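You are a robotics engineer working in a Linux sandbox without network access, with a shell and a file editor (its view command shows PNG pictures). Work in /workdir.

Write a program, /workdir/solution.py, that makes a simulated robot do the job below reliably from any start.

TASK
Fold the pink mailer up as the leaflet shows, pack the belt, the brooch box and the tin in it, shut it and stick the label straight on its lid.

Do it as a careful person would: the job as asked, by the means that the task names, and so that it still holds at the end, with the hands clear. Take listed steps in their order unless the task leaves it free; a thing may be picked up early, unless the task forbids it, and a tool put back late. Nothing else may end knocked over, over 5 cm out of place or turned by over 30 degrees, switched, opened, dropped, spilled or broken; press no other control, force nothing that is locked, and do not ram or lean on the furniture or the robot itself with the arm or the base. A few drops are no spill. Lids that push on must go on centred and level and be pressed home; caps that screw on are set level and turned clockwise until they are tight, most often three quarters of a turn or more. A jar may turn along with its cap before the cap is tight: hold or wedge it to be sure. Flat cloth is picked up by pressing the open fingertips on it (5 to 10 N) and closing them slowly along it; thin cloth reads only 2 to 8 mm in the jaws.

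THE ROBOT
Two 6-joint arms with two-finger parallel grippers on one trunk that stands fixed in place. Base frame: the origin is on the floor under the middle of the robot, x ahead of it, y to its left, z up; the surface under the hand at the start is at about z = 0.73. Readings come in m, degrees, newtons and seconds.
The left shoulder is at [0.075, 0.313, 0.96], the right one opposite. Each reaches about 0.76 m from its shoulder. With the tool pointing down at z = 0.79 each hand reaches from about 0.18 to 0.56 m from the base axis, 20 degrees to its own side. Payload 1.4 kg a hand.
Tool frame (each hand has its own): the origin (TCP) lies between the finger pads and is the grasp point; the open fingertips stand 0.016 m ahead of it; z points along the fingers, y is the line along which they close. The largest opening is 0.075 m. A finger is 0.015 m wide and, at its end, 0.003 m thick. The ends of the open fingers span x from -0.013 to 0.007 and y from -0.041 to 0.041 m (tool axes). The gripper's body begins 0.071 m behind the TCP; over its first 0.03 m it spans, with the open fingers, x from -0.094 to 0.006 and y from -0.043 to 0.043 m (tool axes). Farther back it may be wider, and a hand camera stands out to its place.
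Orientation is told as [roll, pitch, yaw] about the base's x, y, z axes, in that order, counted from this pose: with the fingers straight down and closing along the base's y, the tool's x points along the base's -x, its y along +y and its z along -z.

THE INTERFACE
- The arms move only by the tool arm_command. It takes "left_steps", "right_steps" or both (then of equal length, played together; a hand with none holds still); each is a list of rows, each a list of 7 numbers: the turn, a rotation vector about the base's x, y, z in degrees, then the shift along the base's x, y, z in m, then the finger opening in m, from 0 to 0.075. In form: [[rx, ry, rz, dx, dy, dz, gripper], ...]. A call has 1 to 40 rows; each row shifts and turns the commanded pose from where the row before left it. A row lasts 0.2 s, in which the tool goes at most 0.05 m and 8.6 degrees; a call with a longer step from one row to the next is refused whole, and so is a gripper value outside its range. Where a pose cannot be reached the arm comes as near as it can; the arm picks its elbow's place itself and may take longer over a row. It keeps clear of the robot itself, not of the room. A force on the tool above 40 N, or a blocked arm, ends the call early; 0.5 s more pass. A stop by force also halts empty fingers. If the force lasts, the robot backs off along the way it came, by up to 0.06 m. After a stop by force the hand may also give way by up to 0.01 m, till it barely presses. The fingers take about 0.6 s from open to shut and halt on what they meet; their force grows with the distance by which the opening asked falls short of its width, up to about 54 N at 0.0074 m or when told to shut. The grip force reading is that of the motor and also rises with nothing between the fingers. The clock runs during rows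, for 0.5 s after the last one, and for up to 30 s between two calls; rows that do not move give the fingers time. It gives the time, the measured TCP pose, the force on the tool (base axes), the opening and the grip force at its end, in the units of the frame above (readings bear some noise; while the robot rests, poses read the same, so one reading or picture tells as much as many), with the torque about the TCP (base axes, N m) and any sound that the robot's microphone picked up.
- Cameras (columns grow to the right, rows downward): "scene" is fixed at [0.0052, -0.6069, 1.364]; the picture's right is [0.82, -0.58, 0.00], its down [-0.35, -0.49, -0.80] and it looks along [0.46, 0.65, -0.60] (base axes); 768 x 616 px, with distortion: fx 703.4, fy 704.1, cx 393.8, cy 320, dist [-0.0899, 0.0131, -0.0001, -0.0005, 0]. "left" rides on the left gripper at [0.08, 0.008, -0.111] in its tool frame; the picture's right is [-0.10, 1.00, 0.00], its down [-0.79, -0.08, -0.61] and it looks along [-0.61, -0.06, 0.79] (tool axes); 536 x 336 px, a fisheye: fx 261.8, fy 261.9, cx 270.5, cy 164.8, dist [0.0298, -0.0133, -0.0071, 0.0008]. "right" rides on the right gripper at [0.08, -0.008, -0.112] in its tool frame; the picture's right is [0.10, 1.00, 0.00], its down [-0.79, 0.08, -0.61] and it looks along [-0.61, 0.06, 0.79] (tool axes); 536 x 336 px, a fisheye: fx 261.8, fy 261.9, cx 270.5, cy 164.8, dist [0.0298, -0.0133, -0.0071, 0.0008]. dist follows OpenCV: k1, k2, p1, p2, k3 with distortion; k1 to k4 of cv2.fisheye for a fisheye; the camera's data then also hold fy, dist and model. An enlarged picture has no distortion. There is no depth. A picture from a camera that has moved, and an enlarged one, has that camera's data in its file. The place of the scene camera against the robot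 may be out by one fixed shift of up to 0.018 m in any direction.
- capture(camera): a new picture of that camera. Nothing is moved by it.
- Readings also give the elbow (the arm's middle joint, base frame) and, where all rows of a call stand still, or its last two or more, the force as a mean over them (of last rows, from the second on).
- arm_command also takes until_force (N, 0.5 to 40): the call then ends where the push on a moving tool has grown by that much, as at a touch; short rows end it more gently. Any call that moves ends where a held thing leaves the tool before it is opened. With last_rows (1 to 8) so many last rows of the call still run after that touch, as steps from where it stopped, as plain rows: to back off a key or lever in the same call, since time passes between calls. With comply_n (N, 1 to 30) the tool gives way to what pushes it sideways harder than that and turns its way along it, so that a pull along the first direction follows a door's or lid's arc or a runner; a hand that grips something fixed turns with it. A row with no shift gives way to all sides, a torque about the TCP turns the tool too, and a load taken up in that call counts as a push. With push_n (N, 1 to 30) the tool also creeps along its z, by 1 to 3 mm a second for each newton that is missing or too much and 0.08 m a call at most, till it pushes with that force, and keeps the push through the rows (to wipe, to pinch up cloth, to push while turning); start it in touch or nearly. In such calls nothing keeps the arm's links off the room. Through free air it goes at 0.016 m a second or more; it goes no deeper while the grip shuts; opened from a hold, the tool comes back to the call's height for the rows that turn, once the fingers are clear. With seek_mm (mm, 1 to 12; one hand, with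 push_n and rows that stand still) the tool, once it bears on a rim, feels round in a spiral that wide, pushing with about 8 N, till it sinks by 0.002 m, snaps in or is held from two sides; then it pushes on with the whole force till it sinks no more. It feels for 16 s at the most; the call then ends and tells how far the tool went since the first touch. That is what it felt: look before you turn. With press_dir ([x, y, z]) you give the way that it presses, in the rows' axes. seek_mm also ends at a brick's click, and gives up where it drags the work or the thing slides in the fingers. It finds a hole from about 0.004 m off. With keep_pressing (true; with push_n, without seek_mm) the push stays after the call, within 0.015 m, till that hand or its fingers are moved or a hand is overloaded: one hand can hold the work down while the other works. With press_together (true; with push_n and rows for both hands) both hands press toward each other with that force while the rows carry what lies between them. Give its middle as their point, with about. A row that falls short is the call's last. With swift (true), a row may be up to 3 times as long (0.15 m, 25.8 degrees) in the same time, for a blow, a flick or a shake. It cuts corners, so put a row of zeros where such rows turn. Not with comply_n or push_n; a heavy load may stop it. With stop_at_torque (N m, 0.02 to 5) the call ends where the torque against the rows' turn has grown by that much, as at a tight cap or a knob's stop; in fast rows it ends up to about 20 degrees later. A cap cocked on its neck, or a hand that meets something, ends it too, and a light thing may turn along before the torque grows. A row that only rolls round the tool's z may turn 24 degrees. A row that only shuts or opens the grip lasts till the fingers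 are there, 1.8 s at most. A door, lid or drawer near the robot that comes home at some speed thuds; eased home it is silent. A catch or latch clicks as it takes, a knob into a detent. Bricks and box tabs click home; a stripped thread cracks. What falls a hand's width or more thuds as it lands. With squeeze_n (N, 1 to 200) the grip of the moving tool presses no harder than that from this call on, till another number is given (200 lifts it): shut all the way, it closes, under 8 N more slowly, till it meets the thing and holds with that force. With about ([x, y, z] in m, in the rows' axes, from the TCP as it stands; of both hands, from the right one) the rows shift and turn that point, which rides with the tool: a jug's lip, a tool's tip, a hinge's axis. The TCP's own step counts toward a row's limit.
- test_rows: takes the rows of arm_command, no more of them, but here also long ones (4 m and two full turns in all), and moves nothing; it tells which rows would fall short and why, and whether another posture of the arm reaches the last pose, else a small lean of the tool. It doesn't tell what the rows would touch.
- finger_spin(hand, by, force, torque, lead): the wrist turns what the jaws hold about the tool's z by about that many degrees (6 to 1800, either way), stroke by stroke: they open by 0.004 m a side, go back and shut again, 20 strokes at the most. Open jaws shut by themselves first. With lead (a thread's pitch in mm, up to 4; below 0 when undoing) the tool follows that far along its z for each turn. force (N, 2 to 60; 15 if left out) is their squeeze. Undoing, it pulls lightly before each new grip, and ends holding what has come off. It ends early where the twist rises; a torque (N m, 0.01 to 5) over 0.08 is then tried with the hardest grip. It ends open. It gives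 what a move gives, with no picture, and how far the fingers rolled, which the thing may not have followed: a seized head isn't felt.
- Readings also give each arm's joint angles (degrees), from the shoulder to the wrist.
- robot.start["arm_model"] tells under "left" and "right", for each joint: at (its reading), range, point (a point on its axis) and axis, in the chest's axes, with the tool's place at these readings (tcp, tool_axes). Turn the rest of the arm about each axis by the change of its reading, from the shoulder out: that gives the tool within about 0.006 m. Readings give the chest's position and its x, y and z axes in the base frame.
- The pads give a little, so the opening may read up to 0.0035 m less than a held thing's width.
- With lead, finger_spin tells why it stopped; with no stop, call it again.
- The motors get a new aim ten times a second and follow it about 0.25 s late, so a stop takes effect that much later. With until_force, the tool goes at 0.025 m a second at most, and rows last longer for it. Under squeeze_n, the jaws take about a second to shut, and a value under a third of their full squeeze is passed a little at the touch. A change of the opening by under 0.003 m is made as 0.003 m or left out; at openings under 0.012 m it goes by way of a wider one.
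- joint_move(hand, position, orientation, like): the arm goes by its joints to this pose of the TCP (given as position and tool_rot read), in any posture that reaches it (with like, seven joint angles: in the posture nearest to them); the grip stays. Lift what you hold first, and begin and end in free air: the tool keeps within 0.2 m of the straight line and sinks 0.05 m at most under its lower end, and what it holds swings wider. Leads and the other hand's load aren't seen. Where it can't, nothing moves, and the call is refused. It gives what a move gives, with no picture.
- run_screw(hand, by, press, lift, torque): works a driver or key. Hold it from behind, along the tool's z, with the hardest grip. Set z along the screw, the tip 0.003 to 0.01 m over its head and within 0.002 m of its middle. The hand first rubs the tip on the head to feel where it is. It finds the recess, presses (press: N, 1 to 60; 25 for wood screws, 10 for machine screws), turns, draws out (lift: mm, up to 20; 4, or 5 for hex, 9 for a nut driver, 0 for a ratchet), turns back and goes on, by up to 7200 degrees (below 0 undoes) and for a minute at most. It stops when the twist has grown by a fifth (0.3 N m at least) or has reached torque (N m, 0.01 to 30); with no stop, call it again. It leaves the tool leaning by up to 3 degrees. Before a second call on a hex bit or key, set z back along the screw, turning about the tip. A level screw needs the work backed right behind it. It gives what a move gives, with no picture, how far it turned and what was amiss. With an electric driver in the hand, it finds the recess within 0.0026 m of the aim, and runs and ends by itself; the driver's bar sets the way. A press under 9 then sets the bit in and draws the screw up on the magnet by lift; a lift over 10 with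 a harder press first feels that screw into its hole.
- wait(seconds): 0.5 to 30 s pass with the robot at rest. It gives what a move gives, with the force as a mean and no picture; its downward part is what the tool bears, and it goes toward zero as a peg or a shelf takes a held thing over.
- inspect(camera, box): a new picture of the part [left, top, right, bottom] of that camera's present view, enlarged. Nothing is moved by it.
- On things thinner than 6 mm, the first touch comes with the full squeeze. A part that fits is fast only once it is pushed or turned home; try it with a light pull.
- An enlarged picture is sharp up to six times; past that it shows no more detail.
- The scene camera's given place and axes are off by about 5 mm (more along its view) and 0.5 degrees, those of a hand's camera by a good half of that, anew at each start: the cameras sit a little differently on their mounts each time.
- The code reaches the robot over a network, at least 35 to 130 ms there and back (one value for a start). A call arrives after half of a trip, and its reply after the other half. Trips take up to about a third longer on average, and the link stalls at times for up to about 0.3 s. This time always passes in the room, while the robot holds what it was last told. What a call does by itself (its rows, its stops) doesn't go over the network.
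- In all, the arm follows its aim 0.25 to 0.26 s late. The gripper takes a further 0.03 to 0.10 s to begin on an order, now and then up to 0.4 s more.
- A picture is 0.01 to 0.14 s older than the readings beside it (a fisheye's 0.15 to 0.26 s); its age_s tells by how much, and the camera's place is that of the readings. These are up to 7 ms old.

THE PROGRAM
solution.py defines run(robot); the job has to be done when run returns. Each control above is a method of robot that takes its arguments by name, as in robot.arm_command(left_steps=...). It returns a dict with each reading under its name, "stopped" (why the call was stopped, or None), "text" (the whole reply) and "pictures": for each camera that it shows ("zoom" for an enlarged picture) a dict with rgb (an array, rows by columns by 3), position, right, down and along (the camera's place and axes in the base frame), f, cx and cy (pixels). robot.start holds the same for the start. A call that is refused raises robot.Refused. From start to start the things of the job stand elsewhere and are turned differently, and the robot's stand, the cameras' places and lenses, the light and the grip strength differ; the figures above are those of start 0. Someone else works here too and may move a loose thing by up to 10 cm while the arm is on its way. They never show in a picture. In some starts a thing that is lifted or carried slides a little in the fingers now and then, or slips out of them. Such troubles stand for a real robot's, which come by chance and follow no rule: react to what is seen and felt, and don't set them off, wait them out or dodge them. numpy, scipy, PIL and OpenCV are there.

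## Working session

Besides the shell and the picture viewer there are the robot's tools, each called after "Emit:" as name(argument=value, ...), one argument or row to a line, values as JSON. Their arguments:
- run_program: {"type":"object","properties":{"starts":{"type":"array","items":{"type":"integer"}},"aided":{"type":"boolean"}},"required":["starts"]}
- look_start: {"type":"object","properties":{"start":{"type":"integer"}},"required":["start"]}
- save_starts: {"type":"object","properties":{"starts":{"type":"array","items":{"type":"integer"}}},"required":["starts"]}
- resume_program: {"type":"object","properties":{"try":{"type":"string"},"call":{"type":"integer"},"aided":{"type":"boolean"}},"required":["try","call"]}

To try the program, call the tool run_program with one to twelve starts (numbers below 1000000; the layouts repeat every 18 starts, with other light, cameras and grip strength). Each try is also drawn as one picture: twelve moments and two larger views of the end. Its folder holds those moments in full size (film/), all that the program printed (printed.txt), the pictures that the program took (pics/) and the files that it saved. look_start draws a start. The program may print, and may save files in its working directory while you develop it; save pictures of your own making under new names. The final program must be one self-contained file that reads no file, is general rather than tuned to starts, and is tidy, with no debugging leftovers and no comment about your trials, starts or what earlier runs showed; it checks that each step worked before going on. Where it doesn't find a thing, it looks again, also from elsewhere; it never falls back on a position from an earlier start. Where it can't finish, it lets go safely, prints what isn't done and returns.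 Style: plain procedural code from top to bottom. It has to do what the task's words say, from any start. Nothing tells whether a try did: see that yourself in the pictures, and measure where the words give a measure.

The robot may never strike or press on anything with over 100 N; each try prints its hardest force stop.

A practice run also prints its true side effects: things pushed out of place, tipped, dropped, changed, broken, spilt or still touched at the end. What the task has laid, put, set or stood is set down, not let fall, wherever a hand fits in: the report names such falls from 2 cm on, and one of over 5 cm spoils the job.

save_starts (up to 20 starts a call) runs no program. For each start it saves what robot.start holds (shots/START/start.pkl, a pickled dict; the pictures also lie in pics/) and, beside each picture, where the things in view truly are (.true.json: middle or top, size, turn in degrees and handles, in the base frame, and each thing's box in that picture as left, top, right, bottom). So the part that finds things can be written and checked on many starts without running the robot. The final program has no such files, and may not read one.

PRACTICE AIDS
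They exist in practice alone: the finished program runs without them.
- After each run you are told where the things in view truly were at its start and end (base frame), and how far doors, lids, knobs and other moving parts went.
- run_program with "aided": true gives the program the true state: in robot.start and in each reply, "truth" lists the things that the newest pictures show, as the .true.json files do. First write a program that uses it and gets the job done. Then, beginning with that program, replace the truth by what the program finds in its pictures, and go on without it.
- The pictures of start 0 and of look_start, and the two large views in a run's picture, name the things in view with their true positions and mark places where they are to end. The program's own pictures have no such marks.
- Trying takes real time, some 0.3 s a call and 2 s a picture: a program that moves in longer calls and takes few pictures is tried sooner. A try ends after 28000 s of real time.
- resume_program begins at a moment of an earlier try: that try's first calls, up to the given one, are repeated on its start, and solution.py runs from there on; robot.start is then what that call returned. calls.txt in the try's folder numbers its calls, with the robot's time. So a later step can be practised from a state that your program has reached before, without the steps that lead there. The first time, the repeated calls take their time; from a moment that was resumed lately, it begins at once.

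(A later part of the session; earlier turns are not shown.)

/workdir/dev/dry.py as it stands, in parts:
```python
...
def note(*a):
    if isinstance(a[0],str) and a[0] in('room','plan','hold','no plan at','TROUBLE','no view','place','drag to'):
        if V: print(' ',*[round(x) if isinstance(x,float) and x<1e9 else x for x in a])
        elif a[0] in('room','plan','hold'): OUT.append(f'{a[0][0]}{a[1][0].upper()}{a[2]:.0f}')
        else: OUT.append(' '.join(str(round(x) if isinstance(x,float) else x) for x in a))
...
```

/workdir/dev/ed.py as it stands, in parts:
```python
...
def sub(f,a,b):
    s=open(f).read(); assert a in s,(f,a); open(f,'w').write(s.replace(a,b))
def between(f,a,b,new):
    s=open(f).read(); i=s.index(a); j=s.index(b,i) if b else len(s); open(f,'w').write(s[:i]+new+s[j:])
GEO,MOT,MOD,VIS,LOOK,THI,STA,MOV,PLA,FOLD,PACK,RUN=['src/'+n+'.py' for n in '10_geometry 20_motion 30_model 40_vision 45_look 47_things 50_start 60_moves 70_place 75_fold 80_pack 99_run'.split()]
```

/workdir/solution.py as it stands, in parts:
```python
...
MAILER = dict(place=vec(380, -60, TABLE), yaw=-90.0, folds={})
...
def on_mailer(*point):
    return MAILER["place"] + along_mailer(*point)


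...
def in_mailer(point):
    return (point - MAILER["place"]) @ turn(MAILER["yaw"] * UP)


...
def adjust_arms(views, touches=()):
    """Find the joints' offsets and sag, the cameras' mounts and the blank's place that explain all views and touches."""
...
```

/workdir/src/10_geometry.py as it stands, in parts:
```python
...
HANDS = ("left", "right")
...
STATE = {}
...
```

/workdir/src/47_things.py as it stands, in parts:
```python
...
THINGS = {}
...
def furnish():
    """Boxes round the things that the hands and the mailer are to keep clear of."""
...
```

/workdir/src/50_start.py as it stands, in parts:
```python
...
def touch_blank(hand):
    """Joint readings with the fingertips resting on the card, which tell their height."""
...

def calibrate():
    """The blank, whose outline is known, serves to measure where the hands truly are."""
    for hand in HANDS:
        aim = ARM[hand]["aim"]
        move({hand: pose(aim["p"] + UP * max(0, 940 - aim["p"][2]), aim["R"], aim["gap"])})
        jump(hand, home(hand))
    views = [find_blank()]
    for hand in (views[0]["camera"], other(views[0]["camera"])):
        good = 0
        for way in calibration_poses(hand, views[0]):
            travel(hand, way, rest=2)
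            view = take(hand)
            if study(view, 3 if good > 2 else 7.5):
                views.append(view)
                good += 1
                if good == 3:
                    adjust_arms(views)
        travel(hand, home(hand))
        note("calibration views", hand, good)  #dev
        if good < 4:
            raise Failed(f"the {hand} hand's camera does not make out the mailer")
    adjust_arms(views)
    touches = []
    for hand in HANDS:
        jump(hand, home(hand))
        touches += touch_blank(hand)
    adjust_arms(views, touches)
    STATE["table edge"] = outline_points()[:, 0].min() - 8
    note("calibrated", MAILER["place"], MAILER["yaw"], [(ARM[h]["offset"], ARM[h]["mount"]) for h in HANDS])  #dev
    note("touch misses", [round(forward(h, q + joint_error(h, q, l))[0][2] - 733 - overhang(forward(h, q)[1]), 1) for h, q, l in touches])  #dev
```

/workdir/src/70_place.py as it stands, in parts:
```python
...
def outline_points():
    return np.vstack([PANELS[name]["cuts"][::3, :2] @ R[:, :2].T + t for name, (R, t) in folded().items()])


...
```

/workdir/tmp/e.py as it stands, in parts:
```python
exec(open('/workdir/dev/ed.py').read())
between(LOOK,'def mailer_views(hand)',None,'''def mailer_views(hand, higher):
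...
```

```bash
cd /workdir && cat src/60_moves.py src/70_place.py
```

```text
# ---------------------------------------------------------------- ways of handling the card
# A hand that is at work has a way out, by which it leaves when it is done or when something goes wrong.

def tool(z, x):
    """Tool axes from directions in the mailer's frame."""
    return axes(along_mailer(*z), along_mailer(*x))


def slanted(tilt, heading, roll=0.0):
    """Tool axes that point down and, by the tilt, along a heading in the mailer's frame (0 is X, 90 is Y)."""
    out = vec(cos(heading), sin(heading), 0)
    R = tool(sin(tilt) * out - cos(tilt) * UP, -out)
    return turn(roll * R[:, 2]) @ R


def overhang(R, thickness=3.0):
    """How far the lowest corner of a fingertip lies under the middle of its end."""
    return 4.0 * abs(R[2, 0]) + thickness * abs(R[2, 1])


def shifted(way, shift=(0, 0, 0), **changes):
    return {**way, "p": way["p"] + shift, **changes}


def slack(way, rise=0.0):
    return shifted(way, rise * UP, force=np.zeros(3), torque=np.zeros(3))


def swung(way, pivot, swing):
    """A waypoint turned about a point by a rotation vector."""
    return dict(way, p=pivot + turn(swing) @ (way["p"] - pivot), R=turn(swing) @ way["R"])


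def carried(way, place, yaw):
    """A waypoint as it is when the mailer has gone to another place."""
    T = turn((yaw - MAILER["yaw"]) * UP)
    return {**way, "p": place + (way["p"] - MAILER["place"]) @ T.T, "R": T @ way["R"], "force": way["force"] @ T.T}


def pause(seconds):
    STATE["reply"] = STATE["robot"].wait(seconds=seconds)


def enter(hand, path, bulk=0.0):
    """Go to the beginning of a path, which is also the way out."""
    travel(hand, path[0], rest=0, bulk=bulk)
    ARM[hand]["way_out"] = path[::-1]


def release(hand, way_out=None):
    """Ease off, open as far as on the way in, and leave."""
    way, out = ARM[hand]["aim"], way_out or ARM[hand]["way_out"]
    ARM[hand]["way_out"] = []
    if out:
        out = out[np.argmin([np.linalg.norm(w["p"] - way["p"]) for w in out]):]
        out = [pose(w["p"], w["R"], w["gap"]) for w in out]
        opened = pose(way["p"], way["R"], out[0]["gap"])
        if opened["gap"] > way.get("shut", way["gap"]) + 3:
            move({hand: slack(way)}, push=3, rest=0)
            out = [opened, opened] + out
        move({hand: out}, speed=11, rest=0, squeeze_n=200)


def withdraw():
    """Both hands let go, the one that holds the mailer down last, and go home."""
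    order = sorted(HANDS, key=lambda hand: ARM[hand].get("holding", False))
    for hand in order:
        release(hand)
        ARM[hand]["holding"] = False
    STATE["at work on"] = ()
    for hand in order[::-1]:
        go_home(hand)


def go_home(hand):
    way = ARM[hand]["aim"]
    if np.linalg.norm(way["p"] - home(hand)["p"]) > 15:
        travel(hand, home(hand), rest=0)
    if not ARM[hand]["exact"]:
        jump(hand, home(hand))


def land(hand, way):
    """From above a place, come down gently and then press as the waypoint says."""
    move({hand: slack(way, 5)}, speed=8, rest=0)
    if np.linalg.norm(true_pose(hand)[0] - slack(way, 5)["p"]) > 15:
        raise Failed(f"something is in the {hand} hand's way")
    move({hand: [slack(way, -1.5), shifted(way, force=-4 * UP)]}, speed=1.5, push=1, rest=0)
    move({hand: way}, push=3)


def press_on(hand, way, force, entry=25 * UP):
    enter(hand, [shifted(slack(way), entry), slack(way, 8), slack(way)])
    land(hand, shifted(way, force=-force * UP))
    show(hand, "press")  #dev


def holding_pose(hand, spots, beside, folds, force, gaps, entry=25 * UP, toll=0.0):
    """A pose to press at one of some spots, out of the way of the other hand and of the coming folds, or None.

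    Each spot costs a toll more than the one before it.
    """
    best, least = None, np.inf
    for (rank, gap), (number, spot) in product(enumerate(gaps), enumerate(spots)):
        level = (np.abs(JAW_LINE[:, 2]) < 0.02) | (gap == 0)
        k = knot((*spot, CARD)[:3], -UP, [{}, *folds], -force * UP, gap, only=level & (POINTING[:, 2] < -0.55))
        stances, cost, _ = knot_costs(hand, k, beside)
        cost = cost + crowding(hand, shifted(slack(knot_pose(k, stances)), entry), k["shapes"][:1], beside[:1])
        cost = cost + 0.01 * np.degrees(np.arccos(-POINTING[stances, 2])) ** 2 + 60 * rank + toll * number
        if len(cost) and cost.min() < least:
            best, least = knot_pose(k, stances[cost.argmin()]), cost.min()
    note("hold", hand, least)  #dev
    return best


def hold(hand, spots, beside, folds, force=18.0, gaps=(60, 40, 0)):
    """Press the mailer down while the other hand works on it."""
    way = holding_pose(hand, spots, beside, folds, force, gaps)
    if way is None:
        raise Failed(f"there is no room for the {hand} hand to hold the mailer")
    press_on(hand, way, force)
    ARM[hand]["holding"] = True


def pinch(hand, path):
    """Go in along a path and shut the fingers on the faces of a panel."""
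    enter(hand, path)
    settle(hand)
    move({hand: path[1:]}, speed=10)
    settle(hand)
    move({hand: shifted(path[-1], gap=CARD, shut=0)}, rest=3, squeeze_n=200)
    show(hand, f"pinched {read_gap(hand):.1f}")  #dev
    if not 1 < read_gap(hand) < 5:
        raise Failed(f"the {hand} hand did not get hold of the card")
    ARM[hand]["holding"] = True


def bear(hand, force, point=None):
    """Bear down on what a hand has pinched, as if at another point if one is given."""
    way = ARM[hand]["aim"]
    lever = np.zeros(3) if point is None else point - way["p"]
    move({hand: shifted(way, force=-force * UP, torque=cross(lever, -force * UP) / 1000)}, push=2.5, rest=0)


def softness(hand, direction):
    """Millimetres by which the fingertips give to a newton."""
    slopes = direction @ jacobian(hand, ARM[hand]["q"])[:3]
    return float((np.degrees(slopes) / 1000 / STIFFNESS) @ slopes)


def follow(hand, path, hinge, axis, most=3.0):
    """Push a flap round its crease, as hard as it takes to keep up with the waypoints. A pinching hand bears the push."""
    holder, extra, moved = other(hand), 0.0, np.zeros(3)
    grip, (p0, R0) = ARM[holder]["aim"], true_pose(holder)
    for aim in path:
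        lag, aimed = 0.0, cross(axis, contact(aim) - hinge)
        for _ in range(3):
            way = shifted(aim, moved, force=turn(-lag / 2 * axis) @ (aim["force"] + extra * unit(aimed)))
            if "shut" in grip:
                back = -0.8 * way["force"] * (1, 1, 0)
                brace = dict(grip, force=grip["force"] + back, torque=cross(way["p"] - grip["p"], back) / 1000)
                move({hand: way, holder: brace}, speed=8, push=2, rest=0)
                p, R = true_pose(holder)
                moved = p + R @ R0.T @ (hinge - p0) - hinge
            else:
                move({hand: way}, speed=6, push=2, rest=0)
            p, R = true_pose(hand)
            got = cross(axis, contact(dict(way, p=p, R=R)) - hinge - moved)
            lag = angle_of(got @ aimed, cross(got, aimed) @ axis)
            note(f"lag {lag:.0f} r {np.linalg.norm(got):.0f} extra {extra:.1f} moved {moved.round()}", tstr())  #dev
            behind = np.radians(lag) * np.linalg.norm(aimed)
            last, extra = extra, float(np.clip(extra + 0.7 * behind / softness(hand, unit(aimed)), -0.7, most))
            if lag < 10 or last == most:
                break
        if lag > 45:
            raise Failed(f"a flap does not give way to the {hand} hand")


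def fold_flap(hand, name, spot, top, forces, reach=42):
    """Fold a flap over with the shut fingers, while the other hand holds the mailer. The spot is on its crease."""
    start, hinge, frame = fold(name), on_panel(name, *spot), panel_axes(name, {name: 0})
    out, face = PANELS[name]["out"] @ frame, frame[2]

    def at(angle, r=reach, away=0.0, share=1.0, rise=0.0):
        push = -sin(angle) * out + cos(angle) * face
        point = hinge + r * (cos(angle) * out + sin(angle) * face) - (CARD / 2 + away) * push + rise * UP
        force = share * (np.interp(angle, (55, 90), forces) if start < 20 else forces[1])
        return knot(point, push, {name: angle}, force * push, only=POINTING @ push > -0.5, panel=name)

    angles = np.linspace(start, top, int((top - start) / 15) + 2)[1:]
    path = plan(hand, [at(start, reach + 26, 14, 0, 20), at(start, away=12, share=0), at(start, share=0),
                       *(at(angle) for angle in angles)])
    grip = ARM[other(hand)]["aim"]
    enter(hand, path)
    move({hand: path[1]}, speed=10)
    settle(hand)
    move({hand: path[2]}, speed=6, rest=0)
    follow(hand, path[3:], on_mailer(*hinge), along_mailer(*cross(out, face)))
    pause(2)
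    closeup(); show(hand, name)  #dev
    rest = MAILER["folds"][name] = 0.6 * (top - 9)
    back = [slack(way) for way, angle in zip(path[2:], (start, *angles)) if angle > rest - 28][::-1]
    away = least_crowded(hand, ([shifted(back[-1], a * along_mailer(*out) + b * UP)] for a, b in ((35, 15), (20, 25), (8, 25))))[1]
    move({hand: back + (away or []), other(hand): grip}, speed=12, rest=0)
    ARM[hand]["way_out"] = []


# ---------------------------------------------------------------- bringing the mailer to where the hands have room

BEST_PLACE, BEST_YAW = vec(360, -15), -90.0
BASE_CORNERS = [(-70, -56, 0), (70, -56, 0)]


def outline_points():
    return np.vstack([PANELS[name]["cuts"][::3, :2] @ R[:, :2].T + t for name, (R, t) in folded().items()])


def can_slide(outline, place, yaw):
    """Whether the mailer can go straight to a place without brushing anything, or getting a flap under the label's free end."""
    outline = np.vstack([outline, outline + 72 * UP])
    places = [(MAILER["place"] + t * (place - MAILER["place"]), MAILER["yaw"] + t * (yaw - MAILER["yaw"])) for t in np.linspace(0, 1, 9)]
    points = np.array([p + outline @ turn(a * UP).T for p, a in places])
    rooms = (box_gaps(points, [box]).min(1) for box in ROOM.values())
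    return all(room.min() > min(room[0] - 2, 10) and room[-1] > min(room[0] - 1, 14) for room in rooms)


def work(hand, paths, holds=(), shapes=(), tolls=0.0):
    """A hand, the paths that it may choose from, and the poses in which the other hand could hold the mailer meanwhile.

    Paths that come close to the card in one of some shapes cost a toll.
    """
    paths = list(paths)
    ways = stacked([stacked(path if len(path) < 5 else path[:3] + path[4::3] + path[-1:]) for path in paths])
    tolls = tolls + np.zeros(len(paths))
    for frames in shapes:
        tolls += (np.maximum(CARD_ROOM - card_gaps(arm_balls(hand, ways), frames), 0) ** 2).sum(2).max(1)
    order = np.argsort(tolls, kind="stable")
    return dict(hand=hand, paths=[paths[i] for i in order], ways=some(ways, order), holds=holds and stacked(holds), tolls=tolls[order])


def presses(hand, spot, force):
    return [pose(on_mailer(*(*spot, CARD)[:3]), slanted(tilt, 90 + SIDE[hand] * heading, roll), 0, -force * UP)
            for tilt in (12, 34) for heading in (30, 80, 130, 180) for roll in (-60, 0, 60, 180)]


def some(ways, which):
    return {key: value[which] for key, value in ways.items()}


def choose(job, place, yaw, limit=np.inf):
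    """How short of room the hands would be at a work if the mailer lay at a place, and by which path."""
    hand, ways, best = job["hand"], carried(job["ways"], place, yaw), (limit, None)
    reached = np.flatnonzero(inverse(hand, ways["p"], ways["R"])[1].min(1) > 3)
    for first in range(0, len(reached), 12):
        batch = reached[first:first + 12]
        for cost, i in zip(crowding(hand, some(ways, batch), [], []).max(1) + job["tolls"][batch], batch):
            if job["holds"] and cost < best[0] - 10:
                cost += crowding(other(hand), carried(job["holds"], place, yaw), [], [some(ways, (i, k)) for k in (1, -3, -1)]).min()
            if cost < best[0] - 10:
                best = (cost, job["paths"][i])
            if best[0] < 15 + job["tolls"][i]:
                return best
    return best


def best_path(job):
    cost, path = choose(job, MAILER["place"], MAILER["yaw"])
    note("room", job["hand"], cost)  #dev
    if path is None:
        raise Failed(f"there is no room for the {job['hand']} hand to work")
    return path


def find_place(options, supported=BASE_CORNERS, toll=0.0):
    """(place, yaw, number of the option) with the most room for one of some lists of works. A move costs a toll.

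    If no such place can be reached in one move, it is the best place on the way.
    """
    outline, here = in_mailer(outline_points()), vec(*MAILER["place"][:2], MAILER["yaw"])
    spots = np.stack(np.meshgrid(np.arange(270, 481, 8), np.arange(-210, 151, 15), np.arange(-130, -49, 8)), -1).reshape(-1, 3)
    spots = np.vstack([here, spots])
    costs = (((spots - (*BEST_PLACE, BEST_YAW)) / (10, 25, 4)) ** 2).sum(1) + 0.05 * np.linalg.norm(spots - here, axis=1)
    costs[1:] += toll + 200 * STATE["drags"]
    least, best = 1500.0 + 200 * STATE["drags"], None
    for i in np.argsort(costs):
        if costs[i] >= least:
            break
        place, yaw = vec(*spots[i, :2], MAILER["place"][2]), float(spots[i, 2])
        if (place + supported @ turn(yaw * UP).T)[:, 0].min() > STATE["table edge"] + 6 * (i > 0) and can_slide(outline, place, yaw):
            if best is None and np.abs(spots[i] - here).max() > 15:
                best = (place, yaw, 0)
            for number, works in enumerate(options):
                cost = costs[i] + 30 * number
                for job in works:
                    cost += choose(job, place, yaw, least - cost + 1)[0] if cost < least else 0
                if cost < least:
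                    least, best = cost, (place, yaw, number)
    if best is None:
        raise Failed("there is no place where the hands have room")
    note("place", least, *best)  #dev
    return best


def is_here(place, yaw):
    return np.linalg.norm(place - MAILER["place"]) < 1 and abs(yaw - MAILER["yaw"]) < 1


def slide(hand, place, yaw):
    """Move the mailer by a wall that the hand has pinched."""
    way = slack(ARM[hand]["aim"])
    goal = carried(way, place, yaw)
    move({hand: [way, slack(way, 2), slack(goal, 2), goal]}, speed=10, spin=3)
    ARM[hand]["way_out"] = [carried(w, place, yaw) for w in ARM[hand]["way_out"]]
    MAILER.update(place=place, yaw=yaw)


def front_pinches(hand, place, yaw, angle=90.0):
    """Paths onto the front wall from the hand's own side, each with its pose at the place where the mailer is to go."""
    s, lean = SIDE[hand], turn((angle - 90) * along_mailer(-1, 0, 0))
    for tilt in (38, 30, 22, 46):
        for x in (38, 30):
            way = pose(on_mailer(s * x, -54 - 34.5 * cos(angle), 36 * sin(angle)), lean @ slanted(tilt, 90 + 90 * s), 32)
            yield [shifted(way, 45 * UP), way, carried(shifted(way, force=-10 * UP), place, yaw)]


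def front_holds(hands=HANDS):
    return [work(hand, front_pinches(hand, MAILER["place"], MAILER["yaw"], 80)) for hand in hands]


def hands_for_front():
    """The hands that have room to take the front wall where it now is."""
    return [job["hand"] for job in front_holds(HANDS[::-1]) if choose(job, MAILER["place"], MAILER["yaw"], 900)[1]]


def front_grip(hands, place, yaw):
    """(hand, path) to pinch the front wall by and take it to a place. The path is None if no hand has room."""
    lid = [{name: frame for name, frame in folded().items() if "lid" in name or name == "tuck"}]
    plans = [(*least_crowded(hand, (path for path in front_pinches(hand, place, yaw, fold("front wall"))
                                    if crowding(hand, stacked(path[:2]), lid, []).max() < 500), [], []), hand) for hand in hands]
    _, path, hand = min(plans, key=lambda plan: plan[0])
    note("room", hand, _)  #dev
    return hand, path


def hold_front(hands, place, yaw):
    """Pinch the front wall with the hand that has most room, set it upright and slide the mailer to a place."""
    hand, path = front_grip(hands, place, yaw)
    if path is None:
        raise Failed("there is no room to take hold of the front wall")
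    go_home(other(hand))
    pinch(hand, path[:2])
    set_front_upright(hand)
    slide(hand, place, yaw)
    return hand


def make_room(works, toll=80.0):
    """Slide the mailer by its front wall if it lies badly for some works, and a hand can. Tells whether it did."""
    place, yaw, _ = find_place([works + front_holds([hand]) for hand in hands_for_front()] or [works], toll=toll)
    if is_here(place, yaw) or front_grip(HANDS, place, yaw)[1] is None:
        return False
    hold_front(HANDS, place, yaw)
    return True


def set_front_upright(hand, angle=90.0):
    upright = swung(ARM[hand]["aim"], on_mailer(0, -54, CARD / 2), along_mailer(fold("front wall") - angle, 0, 0))
    move({hand: upright}, spin=3, rest=0)
    MAILER["folds"]["front wall"] = 90.0


def drag(place, yaw, spreads=(170, 135, 195, 105), height=CARD):
    """Press the shut fingers of both hands on the card, far apart, and move the mailer."""
    force = 6.0
    choices = {hand: [way for x in spreads for way in presses(hand, (SIDE[hand] * x, 0, height), force)] for hand in HANDS}

    def stroke(way):
        goal = carried(way, place, yaw)
        rub = force * (0.5 * unit(goal["p"] - way["p"] + 1e-6) - UP)
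        return [way, dict(way, force=rub), dict(goal, force=rub)]

    def costs(hand, beside):
        ways = stroke(stacked(choices[hand]))
        return np.linspace(0, 30, len(choices[hand])) + sum(
            crowding(hand, way, [folded()] * (i == 0), [stroke(theirs)[i] for theirs in beside]) for i, way in enumerate(ways))

    alone = costs("left", [])
    lefts = np.argsort(alone)[:12]
    pairs = np.array([alone[i] + costs("right", [choices["left"][i]]) for i in lefts])
    note("room both", pairs.min())  #dev
    if np.isinf(pairs.min()):
        raise Failed("there is no room to move the mailer")
    i, k = np.unravel_index(pairs.argmin(), pairs.shape)
    paths = {"left": stroke(choices["left"][lefts[i]]), "right": stroke(choices["right"][k])}
    STATE["drags"] += 1
    for hand, path in paths.items():
        press_on(hand, path[0], force)
    move(paths, speed=6, spin=2, push=2)
    closeup(); show("left", "dragged"); show("right", "dragged")  #dev
    ends = {hand: slack(dict(path[-1], p=vec(*true_pose(hand)[0][:2], path[-1]["p"][2]))) for hand, path in paths.items()}
    move({hand: [dict(end, force=-force * UP), end, slack(end, 25)] for hand, end in ends.items()}, push=2, speed=8, rest=0)
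    for hand in HANDS:
        ARM[hand]["way_out"] = []
    MAILER.update(place=place, yaw=yaw)
```

```bash
cd /workdir && python3 - <<'E'
exec(open('/workdir/dev/ed.py').read())
sub(STA,'''def calibrate():
    """The blank, whose outline is known, serves to measure where the hands truly are."""''','''def calibrate():
    """The blank, whose outline is known, serves to measure where the hands truly are. Gives the views of it."""''')
between(STA,'''    adjust_arms(views)
    touches = []
''','''    note("calibrated"''','''    adjust_arms(views)
    STATE["table edge"] = outline_points()[:, 0].min() - 8
    return views


def calibrate_heights(views):
    """Better the calibration by touching the blank. The things about keep their places against it."""
    seen = {name: (in_mailer(thing["foot"]), thing["yaw"] - MAILER["yaw"]) for name, thing in THINGS.items()}
    adjust_arms(views, [touch for hand in HANDS for touch in touch_blank(hand)])
    THINGS.update({name: dict(foot=on_mailer(*foot), yaw=MAILER["yaw"] + yaw) for name, (foot, yaw) in seen.items()})
    STATE["table edge"] = outline_points()[:, 0].min() - 8
    furnish()
''')
E
cat dev/ed.py; tail -22 src/50_start.py; grep -n "clearness" src/*.py | cut -c1-160; sed -n 300,322p runs/102_start84/log.txt | cut -c1-200;  sed -n 228,262p runs/102_start87/log.txt | cut -c1-200
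```

```text
import os; os.chdir('/workdir')
def sub(f,a,b):
    s=open(f).read(); assert a in s,(f,a); open(f,'w').write(s.replace(a,b))
def between(f,a,b,new):
    s=open(f).read(); i=s.index(a); j=s.index(b,i) if b else len(s); open(f,'w').write(s[:i]+new+s[j:])
GEO,MOT,MOD,VIS,LOOK,THI,STA,MOV,PLA,FOLD,PACK,RUN=['src/'+n+'.py' for n in '10_geometry 20_motion 30_model 40_vision 45_look 47_things 50_start 60_moves 70_place 75_fold 80_pack 99_run'.split()]
                views.append(view)
                good += 1
                if good == 3:
                    adjust_arms(views)
        travel(hand, home(hand))
        note("calibration views", hand, good)  #dev
        if good < 4:
            raise Failed(f"the {hand} hand's camera does not make out the mailer")
    adjust_arms(views)
    STATE["table edge"] = outline_points()[:, 0].min() - 8
    return views


def calibrate_heights(views):
    """Better the calibration by touching the blank. The things about keep their places against it."""
    seen = {name: (in_mailer(thing["foot"]), thing["yaw"] - MAILER["yaw"]) for name, thing in THINGS.items()}
    adjust_arms(views, [touch for hand in HANDS for touch in touch_blank(hand)])
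    THINGS.update({name: dict(foot=on_mailer(*foot), yaw=MAILER["yaw"] + yaw) for name, (foot, yaw) in seen.items()})
    STATE["table edge"] = outline_points()[:, 0].min() - 8
    furnish()
    note("calibrated", MAILER["place"], MAILER["yaw"], [(ARM[h]["offset"], ARM[h]["mount"]) for h in HANDS])  #dev
    note("touch misses", [round(forward(h, q + joint_error(h, q, l))[0][2] - 733 - overhang(forward(h, q)[1]), 1) for h, q, l in touches])  #dev
src/44_fit.py:151:def clearness_of(views, mailer):
src/44_fit.py:176:    return mailer, clearness_of(mended, mailer)
src/44_fit.py:186:    if max(clearness for _, clearness in fits) < 0.68:
src/44_fit.py:188:    mailer, clearness = max(fits, key=lambda fit: fit[1])
src/44_fit.py:189:    report(views, names, mailer, clearness)  #dev
src/44_fit.py:190:    if clearness > 0.5:
src/44_fit.py:192:    return clearness > 0.5
src/47_things.py:50:    """The foot, yaw and clearness of a thing, at the best of the places within reach of a middle."""
src/47_things.py:66:    return dict(foot=spots[0, :3], yaw=spots[0, 3], clearness=scores.max())
src/47_things.py:95:    found = locate(name, views, middle, reach) if views else dict(clearness=0)
src/47_things.py:97:    if name in GOODS and found["clearness"] > least:
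src/47_things.py:100:    if found["clearness"] > least:
src/47_things.py:102:    return found["clearness"] > least
src/80_pack.py:385:    if left_behind["clearness"] > 0.7:
1505 LOOK 3 c=0.95 moved 1.3,-1.1,0.6 l:-1 | err 0.3,-2.1,0.4 | M[376 -37 731] -84 t0 bw=90 lbe=90 lfe=90 liw=90 llw=93 low=90 lwt=89 t=68
1505 plan right 39.4
1515 settle right 2 [ 0.7 -0.3  0.3]
1519 lag -3 r 42 extra 0.0 moved [ 2.  2. -0.] M[376 -36 731] -84 t0 liw=90 llw=93 lwt=89 rfe=90 riw=89 rlw=13 row=90 rwt=90 t=68
1521 lag 5 r 39 extra -0.5 moved [ 1.  1. -1.] M[376 -37 731] -84 t0 liw=90 llw=93 lwt=89 rfe=90 riw=89 rlw=18 row=90 rwt=90 t=68
1523 lag 0 r 40 extra 0.1 moved [ 2.  2. -1.] M[376 -36 731] -84 t0 liw=90 llw=93 lwt=89 rfe=90 riw=89 rlw=36 row=90 rwt=90 t=68
1525 lag -1 r 38 extra 0.1 moved [ 0.  1. -0.] M[376 -37 731] -84 t0 bw=90 liw=90 llw=93 lwt=89 rfe=90 riw=89 rlw=52 row=90 rwt=90 t=68
1527 lag -3 r 39 extra 0.1 moved [-0. -0. -0.] M[376 -37 731] -84 t0 bw=90 llw=93 lwt=89 rfe=90 riw=89 rlw=68 row=90 rwt=90 t=68
1529 lag 1 r 38 extra -0.5 moved [-0. -1. -0.] M[376 -37 731] -84 t0 bw=90 llw=93 lwt=89 rfe=90 riw=89 rlw=78 row=90 rwt=90 t=68
1531 lag -0 r 39 extra -0.3 moved [ 0. -0. -0.] M[376 -37 732] -84 t0 bw=90 llw=93 lwt=89 rfe=90 riw=89 rlw=92 row=90 rwt=90 t=68
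1533 lag -1 r 40 extra -0.3 moved [-0. -1.  0.] M[376 -36 732] -84 t0 bw=90 llw=93 lwt=89 rfe=90 riw=89 rlw=106 row=90 rwt=90 t=68
1535 lag 1 r 43 extra -0.5 moved [ 1. -0. -0.] M[376 -37 732] -84 t0 bw=90 llw=93 lwt=89 rfe=90 riw=89 rlw=119 row=90 rwt=90 t=68
1537 lag -5 r 41 extra -0.1 moved [ 0. -1. -0.] M[376 -37 732] -84 t0 bw=90 llw=93 lwt=89 rfe=90 riw=89 rlw=138 row=90 rwt=90 t=68
1539 lag 2 r 43 extra -0.7 moved [ 1. -0. -1.] M[376 -37 732] -84 t0 bw=90 llw=93 lwt=89 rfe=90 riw=89 rlw=147 row=90 rwt=90 t=68
1541 lag -3 r 43 extra -0.4 moved [ 1. -1. -0.] M[376 -37 732] -84 t0 bw=90 llw=93 lwt=89 rfe=90 riw=89 rlw=165 row=90 rwt=90 t=69
1543 right lid wing r aim [ 38.7  40.2 115. ] is [ 38.   42.3 111.2] M[376 -37 732] -84 t0 bw=90 llw=93 lwt=89 rfe=90 riw=89 rlw=165 row=90 rwt=90 t=69
1576 LOOK 6 c=0.96 moved -0.3,3.8,-0.8 l:-0 t:68 rlw:93 | err -0.0,1.7,-0.4 | M[376 -37 731] -84 t0 lfe=90 llw=93 lwt=89 rfe=90 riw=89 rlw=93 row=90 rwt=90
1576 saved
1576 ===== 10 do_lid t=2016 real=2312
1576 place 481.4 [367.9 -26.2 730.7] -82.5 0
1576 room right 0.0
1576 hold left 350.3
1586 press l aim [-70.  -61.5   3. ] is [-67.3 -61.3   2.5] M[381 -39 731] -85 t0 bw=90 fw=90 lbe=90 lfe=90 liw=90 llw=93 low=90 lwt=89 rfe=90 riw=89
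1252 over 44.8 l aim [ -1.  -18.3  94. ] is [ -0.4 -18.4  93.8] M[389 -12 731] -89 t0 bw=89 fw=89 lfe=90 liw=90 lwt=89 rfe=90 riw=89 rwt=90
1257 down l aim [ -1.  -18.2   8. ] is [ -7.3 -21.1   9.6] M[389 -12 731] -89 t0 bw=89 fw=89 lbe=90 lfe=90 liw=90 low=90 lwt=89 rfe=90 riw=89 row=90
1257 belt[-45.  25.  11.] 46 t0 brooch box[37. 26. 11.] 3 t0 tin[ -7. -22.  12.] -5 t2
1286 LOOK 6 c=0.96 moved -0.1,-0.2,-0.2 l:-0 | err 1.3,1.0,-0.9 | M[389 -12 731] -89 t0 lfe=90 lwt=89 rbe=90 rfe=90 riw=89 row=90 rwt=90
1286 saved
1291 spot tin 1 [358.8 -11.9 733.5] 0.0 0.7 off [ 2.7 -1.3] 6
1295 ===== 8 do_left_flaps t=1653 real=1763
1295 place 3.5 [378.  -17.  730.5] -90.3 0
1295 room right 0.2
1299 settle right 0 [ 0.6 -0.5 -0.1]
1301 settle right 0 [ 0.4 -0.5 -0.5]
1303 pinched 2.2 r aim [63.  54.1 92.5] is [62.4 53.7 93.1] M[389 -12 731] -89 t0 bw=89 fw=89 l=1 rbe=90 rfe=90 riw=89 row=90 rwt=90
1317 LOOK 3 c=0.95 moved -1.5,2.0,-0.4 l:0 | err 0.8,2.0,-0.3 | M[390 -11 732] -90 t0 bw=90 fw=89 l=1 rbe=90 rfe=90 riw=89 row=90 rwt=90
1317 room left 0.0
1329 settle left 3 [-0.1 -0.8 -0. ]
1339 settle left 3 [ 1.9 -0.9  1.3]
1341 pinched 2.0 l aim [-35.   53.6 187.5] is [-35.9  52.2 186.4] M[389 -12 732] -89 t0 bw=90 l=1 rbe=90 rfe=90 riw=89 rlw=1 row=90 rwt=90
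1344 tuck turned 2.0 l aim [-35.   33.5 173.3] is [-37.7  31.3 172.5] M[390 -11 732] -90 t0 bw=90 l=1 rbe=90 rfe=90 riw=89 row=90 rwt=90 t=70
1350 plan left 0.0
1364 settle left 3 [-0.6 -1.7  0.1]
1368 lag -13 r 47 extra 0.0 moved [ 1. -0.  0.] M[389 -12 732] -90 t0 bw=90 l=1 rbe=90 rfe=90 riw=89 row=90 rwt=90 t=61
1370 lag 0 r 43 extra -0.7 moved [ 0. -0.  0.] M[389 -12 732] -90 t0 bw=90 l=1 rbe=90 rfe=90 riw=89 row=90 rwt=90 t=61
1372 lag 11 r 41 extra -0.7 moved [-0. -1. -0.] M[389 -12 732] -90 t0 bw=90 l=1 rbe=90 rfe=90 riw=89 row=90 rwt=90 t=64
1374 lag 8 r 41 extra 0.0 moved [-1. -1. -0.] M[389 -12 732] -90 t0 bw=90 l=2 rbe=90 rfe=90 riw=89 row=90 rwt=90 t=68
1376 lag 12 r 34 extra 0.5 moved [-3.  0. -0.] M[389 -12 732] -90 t0 bw=90 l=2 rbe=90 rfe=90 riw=89 row=90 rwt=90 t=79
1378 lag 3 r 40 extra 1.5 moved [-2. -0.  0.] M[389 -12 732] -90 t0 bw=90 l=2 rbe=90 rfe=90 riw=89 row=90 rwt=90 t=89
1380 lag -1 r 37 extra 1.7 moved [-4.  0. -0.] M[389 -12 732] -90 t0 bw=90 l=2 rbe=90 rfe=90 riw=89 row=90 rwt=90 t=107
1382 lag 1 r 37 extra 1.6 moved [-4.  1. -0.] M[389 -12 732] -90 t0 bw=90 l=2 rbe=90 rfe=90 riw=89 row=90 rwt=90 t=119
1384 tuck l aim [-30.4  11.7 148. ] is [-31.2  16.5 150.8] M[389 -12 732] -90 t0 bw=90 l=2 rbe=90 rfe=90 riw=89 row=90 rwt=90 t=119
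1398 LOOK 3 c=0.96 moved 0.1,-1.1,1.3 l:0 t:69 | err 1.0,0.9,1.0 | M[390 -11 732] -90 t0 bw=90 fw=90 l=1 rbe=90 rfe=90 riw=89 row=90 rwt=90 t=67
1398 plan left 58.2
1408 settle left 2 [-0.6 -0.5  0.5]
1412 lag -4 r 43 extra 0.0 moved [ 2. -1.  0.] M[389 -12 732] -89 t0 bw=90 lbe=90 llw=16 lwt=89 rbe=90 rfe=90 riw=89 rlw=1 row=90 rwt=90
1414 lag 0 r 43 extra -0.7 moved [ 2. -1.  0.] M[388 -12 732] -88 t0 bw=90 lbe=90 llw=23 lwt=89 rbe=90 riw=89 rlw=2 row=90 rwt=90
1416 lag 1 r 41 extra -0.6 moved [-0.  0.  0.] M[388 -13 732] -88 t0 bw=90 lbe=90 llw=37 lwt=89 rbe=90 riw=89 rlw=2 row=90 rwt=90
```

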